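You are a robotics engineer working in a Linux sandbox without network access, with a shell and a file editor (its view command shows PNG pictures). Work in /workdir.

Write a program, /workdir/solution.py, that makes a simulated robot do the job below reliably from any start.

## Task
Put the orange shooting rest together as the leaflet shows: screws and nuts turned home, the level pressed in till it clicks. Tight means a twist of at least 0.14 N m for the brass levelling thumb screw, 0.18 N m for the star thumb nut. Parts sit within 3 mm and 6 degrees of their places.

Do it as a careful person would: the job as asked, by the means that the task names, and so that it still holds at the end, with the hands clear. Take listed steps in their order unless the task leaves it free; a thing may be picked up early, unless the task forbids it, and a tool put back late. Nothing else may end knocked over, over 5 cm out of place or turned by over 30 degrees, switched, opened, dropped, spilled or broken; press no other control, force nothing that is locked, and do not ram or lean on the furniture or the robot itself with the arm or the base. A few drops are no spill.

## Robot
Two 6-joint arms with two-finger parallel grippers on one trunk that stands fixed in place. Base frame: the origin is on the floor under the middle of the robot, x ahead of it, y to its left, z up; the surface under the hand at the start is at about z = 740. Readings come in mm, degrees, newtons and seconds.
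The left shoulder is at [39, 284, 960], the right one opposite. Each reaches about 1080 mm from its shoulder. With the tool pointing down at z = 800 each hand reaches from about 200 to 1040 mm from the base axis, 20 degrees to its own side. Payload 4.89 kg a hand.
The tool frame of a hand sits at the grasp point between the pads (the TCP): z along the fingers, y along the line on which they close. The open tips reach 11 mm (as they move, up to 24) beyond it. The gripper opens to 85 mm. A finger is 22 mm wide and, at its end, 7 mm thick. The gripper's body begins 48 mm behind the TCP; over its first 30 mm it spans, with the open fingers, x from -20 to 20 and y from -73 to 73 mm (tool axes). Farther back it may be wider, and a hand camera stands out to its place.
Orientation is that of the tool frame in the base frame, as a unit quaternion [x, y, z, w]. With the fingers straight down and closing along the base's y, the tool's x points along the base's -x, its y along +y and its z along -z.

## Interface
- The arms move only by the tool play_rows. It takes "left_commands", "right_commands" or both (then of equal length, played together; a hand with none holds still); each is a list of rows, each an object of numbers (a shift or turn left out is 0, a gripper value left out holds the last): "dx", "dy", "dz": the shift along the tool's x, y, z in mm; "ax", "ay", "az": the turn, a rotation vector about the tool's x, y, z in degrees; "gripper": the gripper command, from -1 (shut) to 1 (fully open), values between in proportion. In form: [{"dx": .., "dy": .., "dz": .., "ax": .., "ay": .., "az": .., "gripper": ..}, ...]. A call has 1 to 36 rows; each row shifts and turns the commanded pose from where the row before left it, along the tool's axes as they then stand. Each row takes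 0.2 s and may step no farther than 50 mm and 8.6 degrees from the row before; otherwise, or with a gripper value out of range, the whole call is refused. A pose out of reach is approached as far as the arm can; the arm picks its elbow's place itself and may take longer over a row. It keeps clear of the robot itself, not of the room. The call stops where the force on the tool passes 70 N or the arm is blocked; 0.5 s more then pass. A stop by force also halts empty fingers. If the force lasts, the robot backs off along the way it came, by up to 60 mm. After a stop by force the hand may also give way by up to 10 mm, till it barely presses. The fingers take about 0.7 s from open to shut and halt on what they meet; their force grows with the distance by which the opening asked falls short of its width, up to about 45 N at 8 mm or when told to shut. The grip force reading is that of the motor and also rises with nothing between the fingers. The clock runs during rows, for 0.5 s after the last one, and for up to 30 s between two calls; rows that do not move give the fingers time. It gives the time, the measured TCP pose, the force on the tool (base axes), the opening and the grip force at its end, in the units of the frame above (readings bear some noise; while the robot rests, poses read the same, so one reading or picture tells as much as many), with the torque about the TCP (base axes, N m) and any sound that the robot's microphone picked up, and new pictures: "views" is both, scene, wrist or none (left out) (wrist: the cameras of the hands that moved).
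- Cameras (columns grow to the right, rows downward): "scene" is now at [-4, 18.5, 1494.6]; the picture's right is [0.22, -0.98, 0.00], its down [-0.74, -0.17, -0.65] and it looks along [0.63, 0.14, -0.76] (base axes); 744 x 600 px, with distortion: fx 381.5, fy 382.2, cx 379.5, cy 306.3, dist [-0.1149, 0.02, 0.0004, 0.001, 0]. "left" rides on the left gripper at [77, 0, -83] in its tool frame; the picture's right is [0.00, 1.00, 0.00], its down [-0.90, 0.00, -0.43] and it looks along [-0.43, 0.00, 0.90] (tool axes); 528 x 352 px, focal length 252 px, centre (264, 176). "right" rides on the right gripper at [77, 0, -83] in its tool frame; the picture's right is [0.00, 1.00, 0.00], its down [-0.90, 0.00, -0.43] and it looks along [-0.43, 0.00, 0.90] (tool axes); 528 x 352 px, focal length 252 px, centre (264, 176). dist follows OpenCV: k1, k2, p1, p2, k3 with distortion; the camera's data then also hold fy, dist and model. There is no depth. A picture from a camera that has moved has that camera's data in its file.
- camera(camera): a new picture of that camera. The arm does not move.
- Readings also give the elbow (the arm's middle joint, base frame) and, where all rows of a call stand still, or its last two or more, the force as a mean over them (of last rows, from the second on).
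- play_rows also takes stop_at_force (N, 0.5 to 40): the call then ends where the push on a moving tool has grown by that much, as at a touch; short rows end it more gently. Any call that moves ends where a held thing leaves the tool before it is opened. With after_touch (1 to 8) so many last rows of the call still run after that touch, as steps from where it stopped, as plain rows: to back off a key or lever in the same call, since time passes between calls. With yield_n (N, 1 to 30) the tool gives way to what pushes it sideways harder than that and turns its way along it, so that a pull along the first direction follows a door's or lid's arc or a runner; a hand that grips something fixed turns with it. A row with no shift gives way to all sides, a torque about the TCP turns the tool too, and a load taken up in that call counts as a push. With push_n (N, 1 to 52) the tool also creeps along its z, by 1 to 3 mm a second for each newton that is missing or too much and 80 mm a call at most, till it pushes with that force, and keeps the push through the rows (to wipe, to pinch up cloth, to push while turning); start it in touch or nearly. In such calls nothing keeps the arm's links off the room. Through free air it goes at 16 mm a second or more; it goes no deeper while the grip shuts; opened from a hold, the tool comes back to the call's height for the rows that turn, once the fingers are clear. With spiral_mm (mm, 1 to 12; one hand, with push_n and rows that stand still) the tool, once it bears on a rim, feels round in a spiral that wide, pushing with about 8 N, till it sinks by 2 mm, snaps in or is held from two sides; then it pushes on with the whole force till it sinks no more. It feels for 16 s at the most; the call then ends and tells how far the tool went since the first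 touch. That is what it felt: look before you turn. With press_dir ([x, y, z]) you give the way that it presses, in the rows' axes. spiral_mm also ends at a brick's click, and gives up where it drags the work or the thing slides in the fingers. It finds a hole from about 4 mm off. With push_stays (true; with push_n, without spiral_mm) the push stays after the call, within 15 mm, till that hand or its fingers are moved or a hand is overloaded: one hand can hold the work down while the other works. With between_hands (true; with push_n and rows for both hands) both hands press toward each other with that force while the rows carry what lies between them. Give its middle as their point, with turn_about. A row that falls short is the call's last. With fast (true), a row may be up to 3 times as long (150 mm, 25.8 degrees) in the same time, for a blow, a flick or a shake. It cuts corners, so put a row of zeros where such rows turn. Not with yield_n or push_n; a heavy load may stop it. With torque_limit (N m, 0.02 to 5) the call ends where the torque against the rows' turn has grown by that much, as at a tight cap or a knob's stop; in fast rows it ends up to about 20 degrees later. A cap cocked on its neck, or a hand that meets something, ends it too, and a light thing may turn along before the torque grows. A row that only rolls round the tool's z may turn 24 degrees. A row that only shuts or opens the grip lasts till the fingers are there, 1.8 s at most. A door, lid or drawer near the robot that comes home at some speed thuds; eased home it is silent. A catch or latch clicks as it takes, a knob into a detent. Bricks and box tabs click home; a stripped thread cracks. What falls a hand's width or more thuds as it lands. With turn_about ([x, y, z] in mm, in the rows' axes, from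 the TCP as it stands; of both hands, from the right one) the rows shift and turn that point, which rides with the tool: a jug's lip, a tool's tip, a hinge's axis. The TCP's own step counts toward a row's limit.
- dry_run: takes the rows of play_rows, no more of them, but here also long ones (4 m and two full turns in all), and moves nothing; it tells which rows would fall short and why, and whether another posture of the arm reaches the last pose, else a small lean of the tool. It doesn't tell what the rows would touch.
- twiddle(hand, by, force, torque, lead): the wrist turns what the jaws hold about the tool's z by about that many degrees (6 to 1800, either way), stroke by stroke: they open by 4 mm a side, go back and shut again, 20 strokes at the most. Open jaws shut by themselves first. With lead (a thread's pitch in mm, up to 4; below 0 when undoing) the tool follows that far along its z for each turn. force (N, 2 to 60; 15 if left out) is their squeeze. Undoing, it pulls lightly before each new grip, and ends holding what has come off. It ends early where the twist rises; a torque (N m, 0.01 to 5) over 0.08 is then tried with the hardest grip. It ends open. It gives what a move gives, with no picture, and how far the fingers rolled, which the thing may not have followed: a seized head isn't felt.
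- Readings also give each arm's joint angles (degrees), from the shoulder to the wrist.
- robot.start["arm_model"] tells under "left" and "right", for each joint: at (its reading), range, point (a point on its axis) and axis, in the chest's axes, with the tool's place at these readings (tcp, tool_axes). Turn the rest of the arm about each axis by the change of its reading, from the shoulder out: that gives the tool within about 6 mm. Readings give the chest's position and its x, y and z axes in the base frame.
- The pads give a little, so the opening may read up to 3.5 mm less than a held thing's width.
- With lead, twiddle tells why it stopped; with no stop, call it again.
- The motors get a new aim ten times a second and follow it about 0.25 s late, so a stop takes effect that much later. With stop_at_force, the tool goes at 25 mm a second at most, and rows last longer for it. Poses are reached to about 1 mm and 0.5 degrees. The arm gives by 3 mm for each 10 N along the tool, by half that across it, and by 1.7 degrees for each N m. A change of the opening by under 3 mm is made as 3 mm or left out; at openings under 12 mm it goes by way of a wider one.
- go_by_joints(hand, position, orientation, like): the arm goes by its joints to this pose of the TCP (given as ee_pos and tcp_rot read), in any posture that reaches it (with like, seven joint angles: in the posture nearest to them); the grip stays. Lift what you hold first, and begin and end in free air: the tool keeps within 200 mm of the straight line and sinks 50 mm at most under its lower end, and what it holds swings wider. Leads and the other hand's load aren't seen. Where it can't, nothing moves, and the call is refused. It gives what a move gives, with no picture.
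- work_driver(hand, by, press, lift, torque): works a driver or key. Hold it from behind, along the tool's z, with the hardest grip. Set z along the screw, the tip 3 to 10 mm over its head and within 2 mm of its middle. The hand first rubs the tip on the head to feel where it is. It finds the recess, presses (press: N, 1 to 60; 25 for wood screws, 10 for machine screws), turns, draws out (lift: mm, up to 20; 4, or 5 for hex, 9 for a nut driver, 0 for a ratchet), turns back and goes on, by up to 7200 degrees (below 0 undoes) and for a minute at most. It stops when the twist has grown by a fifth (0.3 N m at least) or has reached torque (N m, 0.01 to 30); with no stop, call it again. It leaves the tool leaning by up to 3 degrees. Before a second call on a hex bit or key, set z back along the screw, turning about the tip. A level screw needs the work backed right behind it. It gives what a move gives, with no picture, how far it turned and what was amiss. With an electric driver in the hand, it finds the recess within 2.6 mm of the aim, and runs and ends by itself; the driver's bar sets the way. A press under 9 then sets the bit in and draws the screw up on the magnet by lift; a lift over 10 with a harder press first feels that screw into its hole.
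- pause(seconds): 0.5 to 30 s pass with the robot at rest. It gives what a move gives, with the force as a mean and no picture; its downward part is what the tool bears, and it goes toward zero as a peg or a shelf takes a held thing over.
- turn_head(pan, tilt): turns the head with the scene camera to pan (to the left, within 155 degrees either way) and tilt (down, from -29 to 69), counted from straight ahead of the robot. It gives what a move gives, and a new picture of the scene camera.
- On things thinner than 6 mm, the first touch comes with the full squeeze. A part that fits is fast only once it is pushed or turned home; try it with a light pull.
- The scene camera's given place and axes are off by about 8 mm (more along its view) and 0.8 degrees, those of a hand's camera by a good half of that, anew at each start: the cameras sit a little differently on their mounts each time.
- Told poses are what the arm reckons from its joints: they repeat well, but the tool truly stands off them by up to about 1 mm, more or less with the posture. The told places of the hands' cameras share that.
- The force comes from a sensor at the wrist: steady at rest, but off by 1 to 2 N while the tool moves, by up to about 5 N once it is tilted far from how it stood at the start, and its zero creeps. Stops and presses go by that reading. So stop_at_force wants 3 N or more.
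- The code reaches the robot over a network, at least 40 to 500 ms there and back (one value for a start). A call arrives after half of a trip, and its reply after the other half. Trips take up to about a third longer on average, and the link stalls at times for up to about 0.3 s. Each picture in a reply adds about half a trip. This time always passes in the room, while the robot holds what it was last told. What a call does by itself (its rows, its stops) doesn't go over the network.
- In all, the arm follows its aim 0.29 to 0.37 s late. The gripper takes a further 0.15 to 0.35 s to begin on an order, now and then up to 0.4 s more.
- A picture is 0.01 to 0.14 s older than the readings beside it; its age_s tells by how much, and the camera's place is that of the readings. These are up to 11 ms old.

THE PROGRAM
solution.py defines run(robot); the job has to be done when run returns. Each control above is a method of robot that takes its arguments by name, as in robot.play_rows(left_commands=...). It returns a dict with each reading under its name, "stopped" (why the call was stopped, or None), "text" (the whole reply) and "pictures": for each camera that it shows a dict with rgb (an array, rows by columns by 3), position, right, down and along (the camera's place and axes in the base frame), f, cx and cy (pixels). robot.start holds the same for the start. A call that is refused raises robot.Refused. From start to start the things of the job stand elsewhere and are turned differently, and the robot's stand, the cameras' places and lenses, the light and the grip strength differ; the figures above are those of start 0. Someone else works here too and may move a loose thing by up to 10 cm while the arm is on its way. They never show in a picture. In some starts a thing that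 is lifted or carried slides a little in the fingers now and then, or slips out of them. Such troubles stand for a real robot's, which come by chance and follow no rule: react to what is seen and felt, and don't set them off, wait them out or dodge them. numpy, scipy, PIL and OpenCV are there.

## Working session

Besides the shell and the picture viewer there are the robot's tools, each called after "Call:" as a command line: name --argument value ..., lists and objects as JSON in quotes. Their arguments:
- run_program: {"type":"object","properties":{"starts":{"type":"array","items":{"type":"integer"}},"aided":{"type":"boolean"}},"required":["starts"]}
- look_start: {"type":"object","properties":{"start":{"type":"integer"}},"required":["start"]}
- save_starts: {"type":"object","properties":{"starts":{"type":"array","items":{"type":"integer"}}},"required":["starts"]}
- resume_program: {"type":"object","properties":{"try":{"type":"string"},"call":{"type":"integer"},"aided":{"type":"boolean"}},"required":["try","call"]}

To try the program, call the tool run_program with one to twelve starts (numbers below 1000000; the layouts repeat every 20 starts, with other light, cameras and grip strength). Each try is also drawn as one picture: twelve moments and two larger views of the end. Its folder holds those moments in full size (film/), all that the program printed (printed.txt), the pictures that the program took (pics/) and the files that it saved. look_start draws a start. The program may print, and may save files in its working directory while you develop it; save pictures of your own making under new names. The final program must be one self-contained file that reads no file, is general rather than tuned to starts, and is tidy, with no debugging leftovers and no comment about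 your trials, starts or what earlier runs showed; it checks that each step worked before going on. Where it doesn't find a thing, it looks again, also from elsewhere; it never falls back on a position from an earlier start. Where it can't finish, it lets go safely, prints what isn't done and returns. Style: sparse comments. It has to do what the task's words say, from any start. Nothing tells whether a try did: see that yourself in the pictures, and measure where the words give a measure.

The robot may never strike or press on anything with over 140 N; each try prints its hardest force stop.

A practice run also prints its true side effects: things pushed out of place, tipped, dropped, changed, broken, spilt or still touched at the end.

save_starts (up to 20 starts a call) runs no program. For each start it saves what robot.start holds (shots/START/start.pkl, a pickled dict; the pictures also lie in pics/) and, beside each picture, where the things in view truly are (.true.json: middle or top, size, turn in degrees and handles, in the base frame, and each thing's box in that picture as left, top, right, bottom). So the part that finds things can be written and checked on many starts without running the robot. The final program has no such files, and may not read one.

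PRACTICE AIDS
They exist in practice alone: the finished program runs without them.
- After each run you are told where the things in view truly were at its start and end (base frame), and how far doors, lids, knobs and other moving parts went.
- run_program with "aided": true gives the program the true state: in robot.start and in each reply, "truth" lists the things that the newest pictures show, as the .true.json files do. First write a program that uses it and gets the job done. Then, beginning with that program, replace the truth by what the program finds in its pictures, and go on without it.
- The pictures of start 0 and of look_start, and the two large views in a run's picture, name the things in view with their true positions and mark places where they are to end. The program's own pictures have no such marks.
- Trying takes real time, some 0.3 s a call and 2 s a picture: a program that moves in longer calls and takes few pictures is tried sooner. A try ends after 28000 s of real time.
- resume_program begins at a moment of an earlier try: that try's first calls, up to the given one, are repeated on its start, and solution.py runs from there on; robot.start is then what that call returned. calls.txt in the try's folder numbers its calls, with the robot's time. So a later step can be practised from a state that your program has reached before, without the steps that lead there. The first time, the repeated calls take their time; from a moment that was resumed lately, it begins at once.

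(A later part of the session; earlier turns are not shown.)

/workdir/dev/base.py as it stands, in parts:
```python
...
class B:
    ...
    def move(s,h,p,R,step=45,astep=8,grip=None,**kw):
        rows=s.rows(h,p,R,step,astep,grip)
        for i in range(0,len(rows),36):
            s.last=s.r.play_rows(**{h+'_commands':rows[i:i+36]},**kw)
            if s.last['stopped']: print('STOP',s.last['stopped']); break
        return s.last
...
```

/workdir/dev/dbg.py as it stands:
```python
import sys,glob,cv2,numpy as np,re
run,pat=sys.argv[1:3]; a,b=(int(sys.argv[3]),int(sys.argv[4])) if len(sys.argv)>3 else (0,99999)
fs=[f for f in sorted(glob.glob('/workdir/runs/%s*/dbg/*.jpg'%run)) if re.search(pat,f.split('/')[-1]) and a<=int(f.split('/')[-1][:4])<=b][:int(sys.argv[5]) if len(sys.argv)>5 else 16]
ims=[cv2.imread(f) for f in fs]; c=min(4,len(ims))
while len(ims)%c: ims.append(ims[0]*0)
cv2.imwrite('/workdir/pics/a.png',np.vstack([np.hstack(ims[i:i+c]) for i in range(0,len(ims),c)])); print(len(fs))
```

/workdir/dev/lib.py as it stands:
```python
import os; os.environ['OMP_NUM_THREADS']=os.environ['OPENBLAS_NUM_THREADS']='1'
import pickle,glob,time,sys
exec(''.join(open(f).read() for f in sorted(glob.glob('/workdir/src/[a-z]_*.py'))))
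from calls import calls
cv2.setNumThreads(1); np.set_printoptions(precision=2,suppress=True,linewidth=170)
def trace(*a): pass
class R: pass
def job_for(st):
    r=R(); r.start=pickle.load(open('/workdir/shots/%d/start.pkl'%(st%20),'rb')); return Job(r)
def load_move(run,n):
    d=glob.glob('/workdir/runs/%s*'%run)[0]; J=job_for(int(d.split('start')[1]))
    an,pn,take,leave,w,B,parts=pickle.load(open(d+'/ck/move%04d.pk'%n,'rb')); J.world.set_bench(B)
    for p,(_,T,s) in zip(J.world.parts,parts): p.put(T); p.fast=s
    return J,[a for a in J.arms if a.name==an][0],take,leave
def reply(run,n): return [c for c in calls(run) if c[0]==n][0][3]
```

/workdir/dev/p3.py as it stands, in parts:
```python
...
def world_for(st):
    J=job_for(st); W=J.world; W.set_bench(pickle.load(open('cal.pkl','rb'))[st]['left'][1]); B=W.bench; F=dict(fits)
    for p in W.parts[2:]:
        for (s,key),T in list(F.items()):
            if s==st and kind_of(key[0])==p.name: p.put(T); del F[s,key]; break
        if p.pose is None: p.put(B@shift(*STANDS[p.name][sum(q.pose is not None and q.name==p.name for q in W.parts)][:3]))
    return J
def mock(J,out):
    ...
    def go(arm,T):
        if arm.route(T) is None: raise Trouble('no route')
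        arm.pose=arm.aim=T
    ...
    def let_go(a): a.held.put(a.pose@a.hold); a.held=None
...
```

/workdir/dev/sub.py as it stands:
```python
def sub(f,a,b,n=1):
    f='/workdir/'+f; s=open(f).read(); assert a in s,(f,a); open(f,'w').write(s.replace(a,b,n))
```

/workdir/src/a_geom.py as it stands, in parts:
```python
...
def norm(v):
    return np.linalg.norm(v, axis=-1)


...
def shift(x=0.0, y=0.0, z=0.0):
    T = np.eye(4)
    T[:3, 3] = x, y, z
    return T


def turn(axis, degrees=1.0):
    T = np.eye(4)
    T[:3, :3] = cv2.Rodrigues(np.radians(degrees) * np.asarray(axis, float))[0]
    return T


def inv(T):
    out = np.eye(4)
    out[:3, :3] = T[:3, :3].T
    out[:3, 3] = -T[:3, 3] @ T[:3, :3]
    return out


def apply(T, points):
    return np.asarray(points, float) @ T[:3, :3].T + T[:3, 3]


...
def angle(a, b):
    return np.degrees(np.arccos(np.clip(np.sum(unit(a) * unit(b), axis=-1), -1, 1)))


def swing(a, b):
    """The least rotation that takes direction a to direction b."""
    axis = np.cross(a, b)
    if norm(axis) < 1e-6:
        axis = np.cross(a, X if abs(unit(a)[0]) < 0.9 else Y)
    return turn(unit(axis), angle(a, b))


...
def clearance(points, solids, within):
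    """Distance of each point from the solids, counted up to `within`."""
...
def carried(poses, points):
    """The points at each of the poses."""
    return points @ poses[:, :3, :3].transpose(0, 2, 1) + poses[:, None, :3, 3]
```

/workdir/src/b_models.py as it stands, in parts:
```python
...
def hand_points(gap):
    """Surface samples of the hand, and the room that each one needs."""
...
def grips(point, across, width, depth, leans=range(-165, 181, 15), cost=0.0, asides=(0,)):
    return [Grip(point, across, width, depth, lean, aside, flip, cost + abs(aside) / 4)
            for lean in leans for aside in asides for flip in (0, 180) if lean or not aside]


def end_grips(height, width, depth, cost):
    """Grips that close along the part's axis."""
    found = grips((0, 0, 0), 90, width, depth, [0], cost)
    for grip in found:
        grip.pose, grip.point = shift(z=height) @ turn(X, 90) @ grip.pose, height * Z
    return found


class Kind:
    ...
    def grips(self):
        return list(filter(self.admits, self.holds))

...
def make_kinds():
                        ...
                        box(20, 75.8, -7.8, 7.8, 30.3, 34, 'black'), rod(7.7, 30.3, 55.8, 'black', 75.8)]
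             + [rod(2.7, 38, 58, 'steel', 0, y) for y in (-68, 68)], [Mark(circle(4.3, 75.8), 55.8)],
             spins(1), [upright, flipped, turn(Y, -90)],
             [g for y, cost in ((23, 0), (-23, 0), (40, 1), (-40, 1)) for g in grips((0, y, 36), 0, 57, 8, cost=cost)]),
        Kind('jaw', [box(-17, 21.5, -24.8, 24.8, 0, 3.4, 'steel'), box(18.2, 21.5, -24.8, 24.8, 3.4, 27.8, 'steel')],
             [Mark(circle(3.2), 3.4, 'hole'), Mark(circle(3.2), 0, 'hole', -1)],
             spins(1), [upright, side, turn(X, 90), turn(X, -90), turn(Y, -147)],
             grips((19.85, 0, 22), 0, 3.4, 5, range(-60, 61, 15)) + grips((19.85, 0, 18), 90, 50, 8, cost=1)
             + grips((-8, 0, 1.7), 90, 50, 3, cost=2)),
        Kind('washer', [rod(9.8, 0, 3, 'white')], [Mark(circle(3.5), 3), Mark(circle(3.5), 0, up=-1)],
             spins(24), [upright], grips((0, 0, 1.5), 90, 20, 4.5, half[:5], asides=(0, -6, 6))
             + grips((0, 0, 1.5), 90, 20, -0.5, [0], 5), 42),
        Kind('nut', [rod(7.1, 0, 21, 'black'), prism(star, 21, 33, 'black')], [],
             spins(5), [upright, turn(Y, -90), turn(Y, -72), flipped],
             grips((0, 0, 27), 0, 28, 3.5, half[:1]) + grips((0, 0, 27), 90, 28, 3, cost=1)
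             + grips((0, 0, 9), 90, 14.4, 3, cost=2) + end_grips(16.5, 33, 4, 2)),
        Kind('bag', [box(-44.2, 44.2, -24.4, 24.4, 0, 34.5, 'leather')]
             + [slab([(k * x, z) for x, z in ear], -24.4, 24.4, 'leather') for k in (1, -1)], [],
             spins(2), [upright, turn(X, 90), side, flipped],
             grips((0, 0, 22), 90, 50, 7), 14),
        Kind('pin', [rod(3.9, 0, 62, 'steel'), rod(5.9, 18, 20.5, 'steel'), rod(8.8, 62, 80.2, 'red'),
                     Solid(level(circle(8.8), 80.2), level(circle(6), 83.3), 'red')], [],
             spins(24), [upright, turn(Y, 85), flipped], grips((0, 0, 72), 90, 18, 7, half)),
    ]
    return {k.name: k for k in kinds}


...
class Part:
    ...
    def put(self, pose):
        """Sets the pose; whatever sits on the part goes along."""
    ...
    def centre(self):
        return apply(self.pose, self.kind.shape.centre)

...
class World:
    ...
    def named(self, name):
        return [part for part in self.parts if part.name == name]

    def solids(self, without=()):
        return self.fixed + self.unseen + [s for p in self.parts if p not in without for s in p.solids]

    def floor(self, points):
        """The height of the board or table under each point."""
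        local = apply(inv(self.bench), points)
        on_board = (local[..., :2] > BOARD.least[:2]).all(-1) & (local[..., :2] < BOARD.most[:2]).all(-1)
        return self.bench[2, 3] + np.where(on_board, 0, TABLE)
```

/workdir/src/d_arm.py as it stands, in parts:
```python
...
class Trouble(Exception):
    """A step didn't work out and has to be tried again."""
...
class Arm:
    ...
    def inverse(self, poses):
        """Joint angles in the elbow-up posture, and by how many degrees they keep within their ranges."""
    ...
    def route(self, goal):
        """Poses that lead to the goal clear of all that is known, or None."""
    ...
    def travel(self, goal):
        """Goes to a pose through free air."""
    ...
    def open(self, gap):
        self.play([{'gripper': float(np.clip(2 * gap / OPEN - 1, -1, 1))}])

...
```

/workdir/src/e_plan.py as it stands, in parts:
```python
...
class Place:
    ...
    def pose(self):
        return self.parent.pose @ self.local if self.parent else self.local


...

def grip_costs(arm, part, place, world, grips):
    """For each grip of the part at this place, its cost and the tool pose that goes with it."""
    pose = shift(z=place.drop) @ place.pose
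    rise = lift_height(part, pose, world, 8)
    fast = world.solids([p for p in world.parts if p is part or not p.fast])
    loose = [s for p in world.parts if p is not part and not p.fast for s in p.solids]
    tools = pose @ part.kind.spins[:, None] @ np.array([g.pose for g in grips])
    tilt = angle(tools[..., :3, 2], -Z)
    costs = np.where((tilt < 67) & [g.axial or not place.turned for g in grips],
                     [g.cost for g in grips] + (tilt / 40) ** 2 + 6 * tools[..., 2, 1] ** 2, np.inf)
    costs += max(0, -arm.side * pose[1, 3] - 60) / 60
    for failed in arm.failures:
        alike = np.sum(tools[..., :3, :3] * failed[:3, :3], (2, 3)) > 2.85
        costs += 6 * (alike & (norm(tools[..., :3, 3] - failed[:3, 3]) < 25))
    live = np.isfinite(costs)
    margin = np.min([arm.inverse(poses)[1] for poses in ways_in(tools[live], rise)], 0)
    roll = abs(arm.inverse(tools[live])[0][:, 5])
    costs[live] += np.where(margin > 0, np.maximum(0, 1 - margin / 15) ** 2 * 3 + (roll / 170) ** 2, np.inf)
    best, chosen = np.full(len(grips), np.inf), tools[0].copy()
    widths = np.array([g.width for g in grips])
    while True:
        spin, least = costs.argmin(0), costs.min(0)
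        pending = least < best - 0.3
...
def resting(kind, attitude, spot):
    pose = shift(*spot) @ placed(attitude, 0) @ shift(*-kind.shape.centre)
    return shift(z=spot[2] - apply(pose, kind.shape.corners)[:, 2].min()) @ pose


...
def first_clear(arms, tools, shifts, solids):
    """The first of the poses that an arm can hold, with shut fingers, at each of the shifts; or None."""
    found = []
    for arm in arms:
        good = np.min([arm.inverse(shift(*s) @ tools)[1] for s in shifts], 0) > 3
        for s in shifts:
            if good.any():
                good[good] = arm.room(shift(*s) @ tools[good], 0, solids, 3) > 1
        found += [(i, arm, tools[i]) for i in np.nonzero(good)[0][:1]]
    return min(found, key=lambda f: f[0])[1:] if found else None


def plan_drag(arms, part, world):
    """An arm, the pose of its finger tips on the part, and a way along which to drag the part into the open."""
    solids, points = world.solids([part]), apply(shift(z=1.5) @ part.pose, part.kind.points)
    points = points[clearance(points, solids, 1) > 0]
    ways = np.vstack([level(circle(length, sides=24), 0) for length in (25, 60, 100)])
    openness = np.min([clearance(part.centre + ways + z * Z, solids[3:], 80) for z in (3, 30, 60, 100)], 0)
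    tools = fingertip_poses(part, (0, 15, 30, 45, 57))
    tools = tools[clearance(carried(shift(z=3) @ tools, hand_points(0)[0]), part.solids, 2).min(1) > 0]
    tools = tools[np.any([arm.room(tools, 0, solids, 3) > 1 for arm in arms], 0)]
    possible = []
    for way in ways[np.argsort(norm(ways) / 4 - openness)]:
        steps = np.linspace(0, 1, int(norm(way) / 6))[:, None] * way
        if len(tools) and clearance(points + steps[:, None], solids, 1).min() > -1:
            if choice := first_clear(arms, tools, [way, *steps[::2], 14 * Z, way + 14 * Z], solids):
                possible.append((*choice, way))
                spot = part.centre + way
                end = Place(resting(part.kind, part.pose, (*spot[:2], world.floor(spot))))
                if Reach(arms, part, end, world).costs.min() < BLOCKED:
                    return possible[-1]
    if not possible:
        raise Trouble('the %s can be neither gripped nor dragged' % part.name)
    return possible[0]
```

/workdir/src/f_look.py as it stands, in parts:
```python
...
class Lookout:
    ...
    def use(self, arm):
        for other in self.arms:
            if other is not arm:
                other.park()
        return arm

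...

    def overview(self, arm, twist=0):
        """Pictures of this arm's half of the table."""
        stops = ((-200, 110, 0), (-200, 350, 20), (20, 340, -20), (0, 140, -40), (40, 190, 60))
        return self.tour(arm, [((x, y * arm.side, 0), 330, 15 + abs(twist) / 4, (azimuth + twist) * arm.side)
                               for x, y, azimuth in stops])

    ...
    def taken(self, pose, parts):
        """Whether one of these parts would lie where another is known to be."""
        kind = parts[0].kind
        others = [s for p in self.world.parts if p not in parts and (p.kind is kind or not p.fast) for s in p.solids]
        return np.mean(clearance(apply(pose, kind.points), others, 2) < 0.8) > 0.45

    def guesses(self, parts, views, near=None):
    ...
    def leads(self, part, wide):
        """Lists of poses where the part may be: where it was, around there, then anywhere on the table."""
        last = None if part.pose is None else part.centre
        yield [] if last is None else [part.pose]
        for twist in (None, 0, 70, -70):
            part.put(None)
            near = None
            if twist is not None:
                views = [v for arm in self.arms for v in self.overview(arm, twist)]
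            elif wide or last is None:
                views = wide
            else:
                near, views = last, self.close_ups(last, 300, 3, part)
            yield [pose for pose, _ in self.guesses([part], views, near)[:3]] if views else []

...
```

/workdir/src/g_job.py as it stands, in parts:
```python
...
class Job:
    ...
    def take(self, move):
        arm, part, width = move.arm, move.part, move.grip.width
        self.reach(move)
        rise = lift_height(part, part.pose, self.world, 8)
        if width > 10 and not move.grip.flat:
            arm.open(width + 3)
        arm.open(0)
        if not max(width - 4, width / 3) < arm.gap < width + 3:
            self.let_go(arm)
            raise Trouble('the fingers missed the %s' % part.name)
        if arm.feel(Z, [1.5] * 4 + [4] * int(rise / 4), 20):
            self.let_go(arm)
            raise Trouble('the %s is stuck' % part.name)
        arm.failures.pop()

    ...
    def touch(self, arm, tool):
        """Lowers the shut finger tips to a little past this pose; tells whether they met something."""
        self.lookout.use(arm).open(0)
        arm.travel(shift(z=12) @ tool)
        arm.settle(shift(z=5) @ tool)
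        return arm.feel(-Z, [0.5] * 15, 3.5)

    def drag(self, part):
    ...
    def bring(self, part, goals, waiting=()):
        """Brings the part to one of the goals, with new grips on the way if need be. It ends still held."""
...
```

View /workdir/pics/a.png

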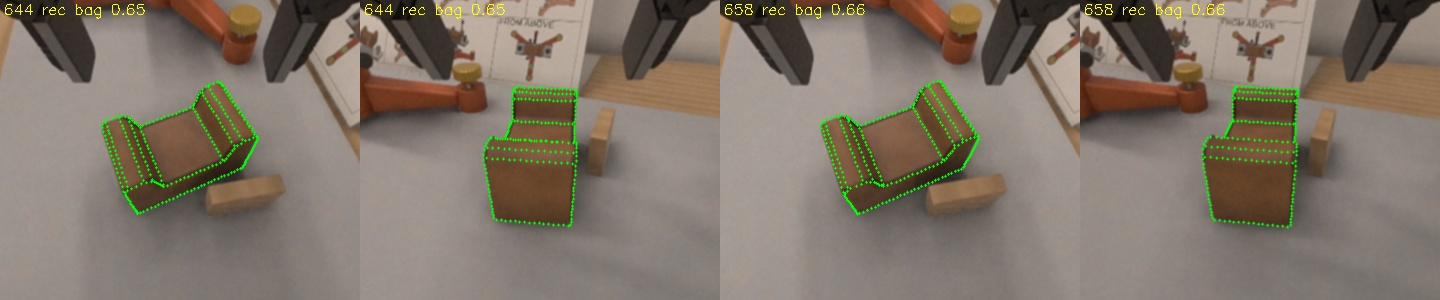

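```bash
cd /workdir && cat > /tmp/e.py <<'EOF'
import sys; sys.path.insert(0,'dev')
from sub import sub
sub('src/b_models.py','''grips((0, 0, 22), 90, 50, 7), 14),''','''grips((0, 0, 22), 90, 50, 7)
             + [g for x in (-33, 33) for g in grips((x, 0, 46), 90, 50, 7, range(-60, 61, 15), 4)], 14),''')
sub('src/e_plan.py','''    for failed in arm.failures:
        alike = np.sum(tools[..., :3, :3] * failed[:3, :3], (2, 3)) > 2.85
        costs += 6 * (alike & (norm(tools[..., :3, 3] - failed[:3, 3]) < 25))
''','''    costs += 6 * times_failed(arm, tools)
''')
sub('src/e_plan.py','''def grip_costs(''','''def times_failed(arm, tools):
    """How often the arm has had trouble at about each of these poses."""
    return sum((np.sum(tools[..., :3, :3] * failed[:3, :3], (-2, -1)) > 2.85)
               & (norm(tools[..., :3, 3] - failed[:3, 3]) < 25) for failed in arm.failures)


def grip_costs(''')
sub('src/e_plan.py','''        good = np.min([arm.inverse(shift(*s) @ tools)[1] for s in shifts], 0) > 3
''','''        good = (np.min([arm.inverse(shift(*s) @ tools)[1] for s in shifts], 0) > 3) & (times_failed(arm, tools) == 0)
''')
sub('src/e_plan.py','''        found += [(i, arm, tools[i]) for i in np.nonzero(good)[0][:1]]
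''','''        found += [(i + norm(arm.base - tools[i, :3, 3]) / 10, arm, tools[i]) for i in np.nonzero(good)[0][:1]]
''')
sub('src/e_plan.py','''    tools = tools[clearance(carried(shift(z=3) @ tools, hand_points(0)[0]), part.solids, 2).min(1) > 0]
''','''    hand, needs = hand_points(0)
    tools = tools[(clearance(carried(shift(z=3) @ tools, hand), part.solids, 6) - needs).min(1) > 0]
''')
sub('src/g_job.py','''        self.lookout.use(arm).open(0)
        arm.travel(shift(z=12) @ tool)
''','''        self.lookout.use(arm).open(0)
        arm.failures.append(tool)
        arm.travel(shift(z=12) @ tool)
        arm.failures.pop()
''')
sub('src/g_job.py','''        if width > 10 and not move.grip.flat:''','''        if width > 12 and not move.grip.flat:''')
EOF
python /tmp/e.py; sed -n 30,60p dev/p3.py; cat dev/p4.py; sed -n '/^def showing/,$p' src/c_vision.py | head -150
```

```text
        try:
            p=J.choose(name,seat); a=J.bring(p,[seat]); ax=a.grip.axial; J.let_go(a)
            if name in THREADS and not ax:
                r=Reach(J.arms,p,Place(seat.pose,turned=True),J.world); out.append('axial %.0f'%r.costs.min())
            break
        except Trouble as e: out.append('!!%s'%e)
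    p.put(seat.pose); p.fast=True; seat.parent.riders.append(p)
if __name__=='__main__':
  for st in map(int,sys.argv[1:]):
    J=world_for(st); out=[]; mock(J,out); t=time.time(); worst=0
    for name,seat in J.seats:
        n=len(out); t1=time.time(); do(J,name,seat,out); worst=max(worst,time.time()-t1)
        if len(out)==n+1: out[-1]=out[-1].split()[0]+':'+out[-1].split()[1]+out[-1].split()[-1]
        else: out[n:]=['{'+' | '.join(out[n:])+'}']
    print(st,' '.join(out),'%.0fs worst %.0f'%(time.time()-t,worst),flush=True)
from p3 import *
# drag planning for parts dropped round the tripod
rng=np.random.default_rng(int(sys.argv[3]) if len(sys.argv)>3 else 0)
st=int(sys.argv[1]); name=sys.argv[2]
J=world_for(st); W=J.world
for n,seat in J.seats:
    if n==name: break
    p=[p for p in W.named(n) if not p.fast][0]; p.put(seat.pose); p.fast=True; seat.parent.riders.append(p)
p=W.named(name)[0]; k=0
while k<14:
    xy=rng.uniform(-110,110,2); 
    if norm(xy)>120: continue
    r=rng.integers(len(p.kind.rests))
    T=resting(p.kind,turn(Z,rng.uniform(0,360))@p.kind.rests[r],apply(W.bench,(*xy,0)))
    if clearance(apply(shift(z=1)@T,p.kind.points),W.solids([p]),2).min()<0: continue
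    k+=1; p.put(T); t=time.time(); out=''
    for i in range(3):
        try: m=plan(J.arms,p,[seat],W); out+='ok %.0f'%m.total; break
        except NoGrip:
            try: a,tool,way=plan_drag(J.arms,p,W); out+='drag %s %s tilt %.0f; '%(a.name[0],way[:2].round(),angle(tool[:3,2],-Z)); p.put(shift(*way)@p.pose)
            except Trouble as e: out+='FAIL'; break
    print(name,r,xy.round(),out,'%.0fs'%(time.time()-t),flush=True)
def showing(views, point, count):
    """The views that show a point best, from different sides."""
    around = point + 12 * np.array([Z, X + Z, Z - X, Y + Z, Z - Y])
    worth = {v: v.sees(around).mean() ** 2 / norm(v.eye - point) for v in views}
    chosen = []
    for _ in range(count):
        apart = {v: min([angle(v.eye - point, c.eye - point) for c in chosen] + [30]) for v in views}
        best = max(views, key=lambda v: worth[v] * apart[v])
        if worth[best] * apart[best] > 0.005:
            chosen.append(best)
    return chosen


def spot_tripod(picture):
    """The rough pose of the bench in a scene picture, and how well its orange tripod matches."""
    step, top = 4, 752
    grid = np.mgrid[300:1200:step, -600:600:step, top + 25:top + 26].transpose(1, 2, 3, 0)[:, :, 0]
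    local = apply(inv(pose_of(picture)), grid)
    lens = np.array([[picture['f'], 0, picture['cx']], [0, picture.get('fy', picture['f']), picture['cy']], [0, 0, 1]])
    uv = cv2.projectPoints(local.reshape(-1, 3), np.zeros(3), np.zeros(3), lens, np.array(picture.get('dist', [0.0] * 5)))[0]
    logs = np.log(cv2.GaussianBlur(picture['rgb'].astype(np.float32), (0, 0), 0.8) + 8)
    red = logs[..., 0] - logs[..., 1]
    orange = sample(np.clip((red - np.median(red) - 0.3) / 0.2, 0, 1), uv.reshape(*grid.shape[:2], 2))
    plan, found = np.mgrid[-160:161:step, -160:161:step, 18:19].reshape(3, -1).T, []
    for yaw in range(-60, 60, 3):
        pattern = np.float32(TRIPOD.distance(apply(turn(Z, -yaw), plan)) < 2).reshape(81, 81)
        match = cv2.filter2D(orange, -1, (pattern * 1.3 - 0.3) / pattern.sum())
        found.append((placed(turn(Z, yaw), (*grid.reshape(-1, 3)[match.argmax(), :2], top)), match.max()))
    return max(found, key=lambda f: f[1])
```

```bash
cd /workdir && sed -n '/^def candidates/,/^def showing/p' src/c_vision.py; sed -n '/^def recognise/,/^def calibrate/p' src/c_vision.py | head -60; python dev/dbg.py 023_start24 screw 174 176 4
```

```text
def candidates(kind, views, world, count, near=None):
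    """The likeliest places on the table for a part of this kind."""
    step, (tones, heights, edges) = 4, SIGNS[kind.name]
    grid = apply(world.bench, np.moveaxis(np.mgrid[-420:200:step, -490:560:step, :len(heights)], 0, -1))
    grid[..., 2] = world.floor(grid) + heights
    total, weight = 0, 0.2
    for view in views:
        plain = np.uint8([t in ('board', 'wood') for t in view.behind])[view.index]
        plain = cv2.erode(plain * (cv2.morphologyEx(view.index, cv2.MORPH_GRADIENT, np.ones((3, 3))) == 0), np.ones((3, 3)))
        novel = np.max([view.evidence(t) for t in tones], 0).clip(0) + edges * plain * norm(view.grain) ** 2
        uv, depth = view.project(grid)
        seen = view.sees(grid) * (300 / np.maximum(depth, 200)) ** 2
        total = total + seen * np.sqrt(0.05 + sample(novel, uv.reshape(len(uv), -1, 2)).reshape(seen.shape))
        weight = weight + seen
    heat = ndimage.gaussian_filter((total / weight) ** 2, np.array([1, 1, 0]) * min(kind.shape.radius / 3.5, 20) / step)
    peaks = (heat == ndimage.maximum_filter(heat, 5)) & (True if near is None else norm((grid - near)[..., :2]) < 170)
    return grid[peaks][np.argsort(-heat[peaks])[:count]]


def showing(views, point, count):
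def recognise(kind, views, centre, span, world, thorough=True):
    """Looks for a part that lies in any way near a point."""
    shape = kind.rough
    cell = max(2.0, shape.radius / 16, min(norm(v.eye - centre) for v in views) / 140)
    poses = np.array([shift(*centre) @ T @ shift(*-shape.centre) for T in attitudes(kind, thorough)])
    steps = np.arange(-round(span / cell), round(span / cell) + 1) * cell
    low = world.bench[2, 3] + TABLE - centre[2]
    heights = np.arange(max(low + 1, -45), max(low + shape.radius + 32, 14), cell)
    offsets = np.array(list(itertools.product(steps, steps, heights)))
    scores = sweep(shape, poses, offsets, views, cell)
    corners = carried(poses, shape.corners[::1 + len(shape.corners) // 60])
    floor = np.array([(corners[..., 2] - world.floor(corners + (x, y, 0))).min(1) for x in steps for y in steps])
    hover = (floor.T[:, :, None] + heights).reshape(len(poses), -1)
    scores -= abs(scores).max() * (np.clip(-hover / cell - 1.5, 0, 3) * 0.1 + np.clip(hover / cell - 1.5, 0, 3) * 0.03)
    pose = best_fit(kind.shape, leaders(poses, offsets, scores, 6), views)[0]
    middle = shift(*apply(pose, shape.centre))
    nudges = [np.eye(4)] + [turn(axis, a) for axis in (X, Y, Z) for a in (-7, 7) if thorough]
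    poses = np.array([middle @ T @ inv(middle) @ pose for T in nudges])
    offsets = np.array(list(itertools.product((-cell, 0, cell), repeat=3)))
    return best_fit(kind.shape, [pose] + leaders(poses, offsets, sweep(shape, poses, offsets, views, cell), 3), views)


def candidates(kind, views, world, count, near=None):
    """The likeliest places on the table for a part of this kind."""
    step, (tones, heights, edges) = 4, SIGNS[kind.name]
    grid = apply(world.bench, np.moveaxis(np.mgrid[-420:200:step, -490:560:step, :len(heights)], 0, -1))
    grid[..., 2] = world.floor(grid) + heights
    total, weight = 0, 0.2
    for view in views:
        plain = np.uint8([t in ('board', 'wood') for t in view.behind])[view.index]
        plain = cv2.erode(plain * (cv2.morphologyEx(view.index, cv2.MORPH_GRADIENT, np.ones((3, 3))) == 0), np.ones((3, 3)))
        novel = np.max([view.evidence(t) for t in tones], 0).clip(0) + edges * plain * norm(view.grain) ** 2
        uv, depth = view.project(grid)
        seen = view.sees(grid) * (300 / np.maximum(depth, 200)) ** 2
        total = total + seen * np.sqrt(0.05 + sample(novel, uv.reshape(len(uv), -1, 2)).reshape(seen.shape))
        weight = weight + seen
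    heat = ndimage.gaussian_filter((total / weight) ** 2, np.array([1, 1, 0]) * min(kind.shape.radius / 3.5, 20) / step)
    peaks = (heat == ndimage.maximum_filter(heat, 5)) & (True if near is None else norm((grid - near)[..., :2]) < 170)
    return grid[peaks][np.argsort(-heat[peaks])[:count]]


def showing(views, point, count):
    """The views that show a point best, from different sides."""
    around = point + 12 * np.array([Z, X + Z, Z - X, Y + Z, Z - Y])
    worth = {v: v.sees(around).mean() ** 2 / norm(v.eye - point) for v in views}
    chosen = []
    for _ in range(count):
        apart = {v: min([angle(v.eye - point, c.eye - point) for c in chosen] + [30]) for v in views}
        best = max(views, key=lambda v: worth[v] * apart[v])
        if worth[best] * apart[best] > 0.005:
            chosen.append(best)
    return chosen


def spot_tripod(picture):
    """The rough pose of the bench in a scene picture, and how well its orange tripod matches."""
    step, top = 4, 752
    grid = np.mgrid[300:1200:step, -600:600:step, top + 25:top + 26].transpose(1, 2, 3, 0)[:, :, 0]
    local = apply(inv(pose_of(picture)), grid)
    lens = np.array([[picture['f'], 0, picture['cx']], [0, picture.get('fy', picture['f']), picture['cy']], [0, 0, 1]])
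4
```

View /workdir/pics/a.png

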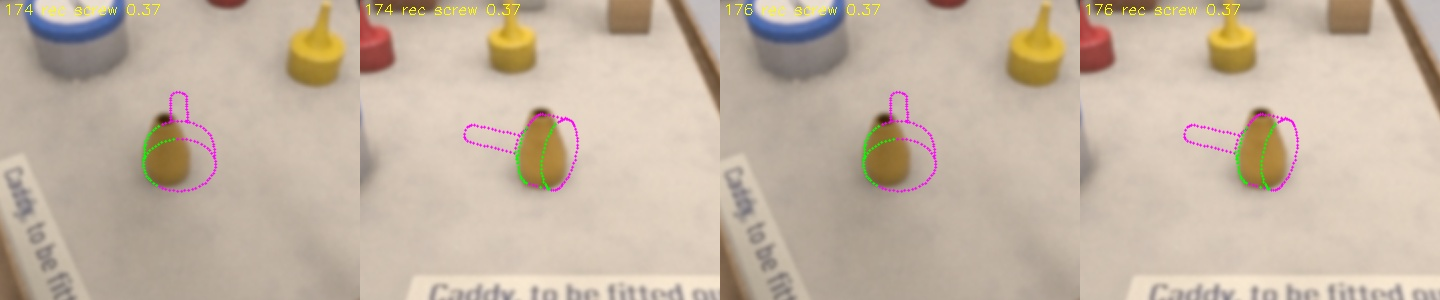

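```bash
cd /workdir && cat > /tmp/e.py <<'EOF'
import sys; sys.path.insert(0,'dev')
from sub import sub
sub('src/f_look.py','''    def overview(self, arm, twist=0):
        """Pictures of this arm's half of the table."""
        stops = ((-200, 110, 0), (-200, 350, 20), (20, 340, -20), (0, 140, -40), (40, 190, 60))
''','''    def overview(self, arm, twist=0, edges=False):
        """Pictures of this arm's half of the table."""
        stops = [(-200, 110, 0), (-200, 350, 20), (20, 340, -20), (0, 140, -40), (40, 190, 60)]
        stops += [(-330, 130, 0), (-330, 430, 0)] * edges
''')
sub('src/f_look.py','self.overview(arm, twist)]','self.overview(arm, twist, edges=True)]')
sub('src/f_look.py','''        """Whether one of these parts would lie where another is known to be."""
        kind = parts[0].kind
        others = [s for p in self.world.parts if p not in parts and (p.kind is kind or not p.fast) for s in p.solids]
        return np.mean(clearance(apply(pose, kind.points), others, 2) < 0.8) > 0.45
''','''        """Whether one of these parts would lie where something else is known to be."""
        kind = parts[0].kind
        points = apply(pose, kind.points)
        others = [s for p in self.world.parts if p not in parts and (p.kind is kind or not p.fast) for s in p.solids]
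        return np.mean(clearance(points, others, 2) < 0.8) > 0.45 or np.mean(clearance(points, self.world.fixed, 2) < -4) > 0.3
''')
sub('src/c_vision.py','np.mgrid[-420:200:step, -490:560:step','np.mgrid[-436:200:step, -490:700:step')
EOF
python /tmp/e.py; cat > dev/p6.py <<'EOF'
from p3 import *
# parts displaced at random, as they lie
st=int(sys.argv[1]); N=int(sys.argv[2]); rng=np.random.default_rng(st+100); only=sys.argv[3:]
J=world_for(st); W=J.world; out=[]; mock(J,out)
def touch(arm,tool):
    arm.pose=arm.home; arm.gap=0; arm.failures.append(tool)
    if arm.route(shift(z=12)@tool) is None: raise Trouble('no route')
    arm.failures.pop()
def drag(p):
    a,tool,way=plan_drag(J.arms,p,W); touch(a,tool); out.append('drag %s'%way[:2].round()); p.put(shift(*way)@p.pose); p.put(resting(p.kind,p.pose,(*p.centre[:2],W.floor(p.centre))))
J.drag=drag
seen=set()
for name,seat in J.seats:
    p=[p for p in W.named(name) if not p.fast][0]
    if name not in seen and (not only or name in only):
        seen.add(name); k=0; res=[]; home=p.pose; keep=[(q,q.pose) for q in W.parts if not q.fast]
        while k<N:
            for q,T in keep: q.put(T)
            d=rng.uniform(-100,100,2); spot=np.r_[p.centre[:2]+d,0]; spot[2]=W.floor(spot)
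            att={'pin':turn(Y,85),'column':turn(Y,77),'screw':turn(Y,72)}.get(name,np.eye(4))
            T=resting(p.kind,turn(Z,rng.uniform(0,360))@att,spot)
            L=inv(W.bench)@T
            if norm(d)>100 or abs(L[1,3]+15)>460 or clearance(apply(shift(z=1)@T,p.kind.points),W.solids([p]),2).min()<0.5: continue
            k+=1; p.put(T); del out[:]; ok=False
            for a in J.arms: a.failures=[]; a.held=None
            for i in range(5):
                try: a=J.bring(p,[seat]); J.let_go(a); ok=True; break
                except Trouble as e:
                    out.append('!!%s'%e)
                    for a in J.arms: a.held=None
            if not ok or any('!!' in o or 'drag' in o for o in out): print('  ',name,'OK' if ok else 'FAIL',L[:3,3].round(),round(np.degrees(np.arctan2(L[1,0],L[0,0]))),' | '.join(out)[:200],flush=True)
            res.append(len(out) if ok else 'X')
        for q,T in keep: q.put(T)
        print(st,name,res,flush=True)
    p.put(seat.pose); p.fast=True; seat.parent.riders.append(p)
EOF
cd dev; (timeout 570 python p6.py 4 12 > /tmp/a4.txt 2>&1 &  timeout 570 python p6.py 1 12 > /tmp/a1.txt 2>&1; wait); cat /tmp/a4.txt /tmp/a1.txt
```

```text
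4 screw [1, 1, 1, 2, 1, 1, 1, 1, 1, 1, 2, 2]
4 level [1, 1, 1, 1, 1, 1, 1, 1, 1, 1, 1, 1]
4 ring [1, 1, 1, 1, 1, 1, 1, 1, 1, 1, 1, 1]
4 wheel [1, 1, 1, 1, 1, 1, 1, 1, 1, 1, 1, 1]
   column OK [ 87. 185.  10.] 42 drag [-30. -52.] | col l w18 l90 t13>13 lay | col r w18 l45 t32>45
   column OK [157. 259.  10.] -128 drag [50. 87.] | col l w44 l45 t34>45 lay | col r w18 l0 t0>0
4 column [2, 1, 1, 1, 2, 1, 2, 2, 3, 3, 1, 1]
   cradle OK [ 203. -363.  -12.] -176 drag [-52. -30.] | cra r w57 l15 t15>15
4 cradle [2, 1, 1, 1, 1, 2, 1, 1, 1, 1, 1, 1]
4 jaw [1, 1, 1, 1, 1, 1, 1, 1, 1, 1, 1, 1]
4 washer [2, 2, 2, 2, 2, 2, 2, 2, 2, 2, 2, 2]
4 nut [1, 1, 1, 1, 2, 1, 1, 1, 1, 1, 2, 1]
   bag OK [  -8. -133.    0.] -163 bag r w50 l-15 t15>15 | !!no route | bag l w50 l30 t30>30 | !!no route | bag l w50 l30 t30>30 | !!no route | bag r w50 l-15 t15>15 | !!no route | bag r w50 l0 t0>0
4 bag [1, 1, 1, 1, 1, 1, 1, 1, 1, 1, 1, 9]
   pin FAIL [ -7. 379.   4.] -63 drag [  6. -24.] | drag [ 13. -22.] | drag [-24.   6.] | drag [ -6. -24.] | drag [ 6. 24.] | drag [ -6. -24.] | drag [ 6. 24.] | drag [ -6. -24.] | !!the pin could not be brought to its place | drag [
   pin FAIL [ 41. 350.   4.] 115 drag [  6. -24.] | drag [-18.  18.] | drag [ 18. -18.] | drag [-18.  18.] | drag [ 18. -18.] | drag [-18.  18.] | drag [ 18. -18.] | drag [-18.  18.] | !!the pin could not be brought to its place | dr
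   pin FAIL [ 40. 368.   4.] 33 drag [25.  0.] | drag [-22. -13.] | drag [22. 13.] | drag [-22. -13.] | drag [22. 13.] | drag [-22. -13.] | drag [22. 13.] | drag [-22. -13.] | !!the pin could not be brought to its place | drag [22. 
   pin FAIL [ 55. 420.   4.] -117 drag [-13.  22.] | drag [ 13. -22.] | drag [-13.  22.] | drag [ 13. -22.] | drag [-13.  22.] | drag [ 13. -22.] | drag [-13.  22.] | drag [ 13. -22.] | !!the pin could not be brought to its place | dr
   pin FAIL [ 45. 334.   4.] -24 drag [ 13. -22.] | drag [ 18. -18.] | drag [-18.  18.] | drag [ 18. -18.] | drag [-18.  18.] | drag [ 18. -18.] | drag [-18.  18.] | drag [ 18. -18.] | !!the pin could not be brought to its place | dr
1 screw [1, 2, 1, 2, 1, 1, 1, 1, 1, 2, 1, 1]
1 level [1, 1, 1, 1, 1, 1, 1, 1, 1, 1, 1, 1]
1 ring [1, 1, 1, 1, 1, 1, 1, 1, 1, 1, 1, 1]
   wheel OK [ 47. 305.  -0.] -8 whe l w52 l0 t0>0 | !!no route | whe l w52 l0 t0>0 | !!no route | whe l w52 l0 t0>0 | !!no route | whe l w52 l0 t0>0 | !!no route | whe l w52 l0 t0>0 | whe l w52 l0 t0>0
1 wheel [1, 1, 1, 1, 1, 10, 1, 1, 1, 1, 1, 1]
1 column [2, 2, 1, 2, 2, 1, 2, 1, 1, 2, 2, 2]
1 cradle [1, 1, 1, 1, 1, 1, 1, 1, 1, 1, 1, 1]
1 jaw [1, 1, 1, 1, 1, 1, 1, 1, 1, 1, 1, 1]
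1 washer [2, 1, 1, 1, 1, 2, 1, 1, 1, 1, 1, 1]
1 nut [1, 1, 1, 1, 1, 1, 1, 1, 1, 1, 1, 1]
   bag OK [  -0. -111.    0.] -46 drag [-16. -58.] | bag r w50 l0 t0>0
1 bag [1, 1, 1, 1, 1, 1, 1, 1, 1, 1, 1, 2]
   pin FAIL [174. 278.  -8.] 85 drag [25.  0.] | drag [25.  0.] | drag [25.  0.] | drag [25.  0.] | drag [25.  0.] | drag [ 0. 25.] | drag [ 0. 25.] | drag [ 0. 25.] | !!the pin could not be brought to its place | drag [ 0. 25.] | d
   pin FAIL [227. 288.  -8.] 146 drag [25.  0.] | drag [25.  0.] | drag [25.  0.] | drag [25.  0.] | drag [18. 18.] | drag [ 0. 25.] | drag [ 0. 25.] | drag [ 0. 25.] | !!the pin could not be brought to its place | drag [ 0. 25.] | d
   pin FAIL [126. 359.   4.] -93 drag [60.  0.] | drag [25.  0.] | drag [25.  0.] | drag [25.  0.] | drag [25.  0.] | drag [18. 18.] | drag [ 0. 25.] | drag [ 0. 25.] | !!the pin could not be brought to its place | drag [ 0. 25.] | d
   pin FAIL [223. 379.  -8.] -151 drag [25.  0.] | drag [25.  0.] | drag [25.  0.] | drag [25.  0.] | drag [25.  0.] | drag [ 0. 25.] | drag [ 0. 25.] | drag [ 0. 25.] | !!the pin could not be brought to its place | drag [ 0. 25.] | d
   pin FAIL [ 30. 233.   4.] 85 drag [-25.   0.] | drag [-22. -13.] | drag [22. 13.] | drag [-22. -13.] | drag [22. 13.] | drag [-22. -13.] | drag [22. 13.] | drag [-22. -13.] | !!the pin could not be brought to its place | drag [22
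   pin FAIL [ 32. 372.   4.] -53 drag [-43. -43.] | drag [-22. -13.] | drag [18. 18.] | drag [-18. -18.] | drag [18. 18.] | drag [-18. -18.] | drag [18. 18.] | drag [-18. -18.] | !!the pin could not be brought to its place | drag [18
   pin FAIL [104. 241.   4.] 111 drag [97. 26.] | drag [25.  0.] | drag [25.  0.] | drag [25.  0.] | drag [25.  0.] | drag [18. 18.] | drag [ 0. 25.] | drag [ 0. 25.] | !!the pin could not be brought to its place | drag [ 0. 25.] | d
   pin FAIL [  4. 278.   4.] 12 drag [24. -6.] | drag [97. 26.] | drag [25.  0.] | drag [25.  0.] | drag [25.  0.] | drag [25.  0.] | drag [24.  6.] | drag [ 0. 25.] | !!the pin could not be brought to its place | drag [ 0. 25.] | d
   pin FAIL [125. 366.   4.] 114 drag [ 71. -71.] | drag [25.  0.] | drag [25.  0.] | drag [25.  0.] | drag [25.  0.] | drag [25.  0.] | drag [ 0. 25.] | drag [ 0. 25.] | !!the pin could not be brought to its place | drag [ 0. 25.] |
```

```bash
cd /workdir && cat > /tmp/e.py <<'EOF'
import sys; sys.path.insert(0,'dev')
from sub import sub
sub('src/b_models.py','''grips((0, 0, 72), 90, 18, 7, half)),''','''grips((0, 0, 72), 90, 18, 7, half)
             + grips((0, 0, 68), 90, 18, 1.5, [45], 2) + grips((0, 0, 70), 90, 18, 3.5, [60], 2)),''')
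sub('src/b_models.py','''grips((-8, 0, 1.7), 90, 50, 3, cost=2)),''','''grips((-8, 0, 1.7), 90, 50, 3, cost=2) + grips((18, 0, 3), 90, 50, 6, cost=2)),''')
sub('src/b_models.py','''def end_grips(height, width, depth, cost):
    """Grips that close along the part's axis."""
    found = grips((0, 0, 0), 90, width, depth, [0], cost)
''','''def end_grips(height, width, depth, cost, leans=(0,)):
    """Grips that close along the part's z axis."""
    found = grips((0, 0, 0), 90, width, depth, leans, cost)
''')
EOF
python /tmp/e.py; cat > dev/p7.py <<'EOF'
from p3 import *
# each part in each of its rests, in the open
st=int(sys.argv[1]); N=int(sys.argv[2]); rng=np.random.default_rng(st+100); only=sys.argv[3:]
J=world_for(st); W=J.world; out=[]; mock(J,out)
def drag(p): raise Trouble('drag')
J.drag=drag
lg=J.let_go
def let_go(a):
    p=a.held; lg(a)
    if p.name=='jaw' and 45<angle(p.pose[:3,2],Z)<65: p.put(resting(p.kind,swing(p.pose[:3,2],Z)@p.pose,(*p.centre[:2],W.floor(p.centre))))
J.let_go=let_go
seen=set()
for name,seat in J.seats:
    p=[p for p in W.named(name) if not p.fast][0]
    if name not in seen and (not only or name in only):
      seen.add(name); keep=[(q,q.pose) for q in W.parts if not q.fast]
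      for r,att in enumerate(p.kind.rests):
        k=0; res=[]; t=time.time()
        while k<N:
            for q,T in keep: q.put(T)
            spot=apply(W.bench,(rng.uniform(-300,0),rng.uniform(-250,250),0)); spot[2]=W.floor(spot)
            T=resting(p.kind,turn(Z,rng.uniform(0,360))@att,spot)
            if clearance(apply(shift(z=1)@T,p.kind.points),W.solids([p]),2).min()<0.5 or clearance(apply(T,p.kind.points),W.solids([p])[3:],30).min()<25: continue
            k+=1; p.put(T); del out[:]; ok=False
            for a in J.arms: a.failures=[]; a.held=None
            for i in range(2):
                try: a=J.bring(p,[seat]); J.let_go(a); ok=True; break
                except Trouble as e:
                    out.append('!!%s'%e)
                    for a in J.arms: a.held=None
            res.append(len(out) if ok else 'X')
        print(st,name,r,res,'%.0fs'%(time.time()-t),' | '.join(out)[:130],flush=True)
      for q,T in keep: q.put(T)
    p.put(seat.pose); p.fast=True; seat.parent.riders.append(p)
EOF
cd dev; (timeout 570 python p7.py 4 5 screw level wheel column cradle > /tmp/a4.txt 2>&1 &  timeout 570 python p7.py 0 5 jaw washer nut bag pin > /tmp/a1.txt 2>&1; wait); cat /tmp/a4.txt /tmp/a1.txt
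```

```text
4 screw 0 [1, 1, 1, 1, 1] 2s scr l w30 l15 t15>15
4 screw 1 [1, 1, 1, 1, 1] 2s scr r w30 l30 t42>30
4 screw 2 [2, 2, 2, 2, 1] 6s scr r w30 l45 t45>45
4 screw 3 ['X', 'X', 'X', 'X', 'X'] 6s !!drag | !!drag
4 level 0 [1, 1, 1, 1, 1] 5s lev r w22 l0 t0>0
4 level 1 [1, 2, 2, 2, 1] 13s lev l w22 l45 t45>45
4 level 2 [1, 1, 1, 1, 1] 4s lev r w22 l30 t25>30
4 level 3 [2, 2, 2, 2, 2] 35s lev r w22 l135 t45>45 lay | lev l w22 l45 t45>45
4 wheel 0 [1, 1, 1, 1, 1] 1s whe r w52 l0 t0>0
4 column 0 [1, 1, 1, 1, 1] 2s col r w18 l0 t0>0
4 column 1 [1, 1, 1, 1, 1] 2s col r w18 l45 t32>45
4 column 2 [1, 1, 1, 1, 1] 2s col r w18 l30 t57>30
4 column 3 [2, 2, 2, 2, 2] 5s col r w18 l60 t49>60 lay | col r w18 l0 t0>0
4 column 4 [2, 2, 2, 2, 2] 29s col r w18 l120 t60>43 lay | col r w18 l45 t32>45
4 cradle 0 [1, 1, 1, 1, 1] 2s cra r w57 l0 t0>0
4 cradle 1 ['X', 'X', 'X', 'X', 'X'] 31s !!drag | !!drag
4 cradle 2 ['X', 'X', 'X', 'X', 'X'] 3s !!drag | !!drag
0 jaw 0 [1, 1, 1, 1, 1] 2s jaw l w50 l0 t0>0
0 jaw 1 ['X', 'X', 'X', 'X', 'X'] 33s !!drag | !!drag
0 jaw 2 ['X', 2, 2, 2, 2] 3s jaw l w3 l-45 t45>45 lay | jaw l w50 l15 t15>15
0 jaw 3 ['X', 2, 'X', 2, 'X'] 7s !!drag | !!drag
0 jaw 4 [2, 2, 3, 2, 2] 23s jaw r w50 l90 t57>35 lay | jaw l w50 l0 t0>0
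0 washer 0 [1, 1, 1, 1, 1] 12s was l w20 l0 t0>0
0 nut 0 [1, 1, 2, 1, 1] 2s nut l w28 l0 t0>0
0 nut 1 [3, 2, 2, 2, 2] 6s nut r w28 l60 t30>60 lay | nut l w28 l0 t0>0
0 nut 2 [2, 'X', 2, 3, 2] 7s nut r w28 l45 t27>45 lay | nut l w28 l0 t0>0
0 nut 3 [3, 3, 3, 3, 3] 23s nut l w14 l120 t60>30 lay | nut r w28 l60 t30>60 lay | nut l w28 l0 t0>0
0 bag 0 [1, 1, 1, 1, 1] 2s bag l w50 l0 t0>0
0 bag 1 ['X', 'X', 'X', 'X', 'X'] 3s !!drag | !!drag
0 bag 2 [1, 'X', 'X', 1, 'X'] 3s !!drag | !!drag
0 bag 3 ['X', 'X', 'X', 'X', 'X'] 8s !!drag | !!drag
0 pin 0 [1, 1, 1, 1, 1] 1s pin l w18 l0 t0>0
0 pin 1 [1, 'X', 1, 1, 1] 2s pin l w18 l60 t25>60
0 pin 2 ['X', 'X', 'X', 'X', 'X'] 12s !!drag | !!drag
```

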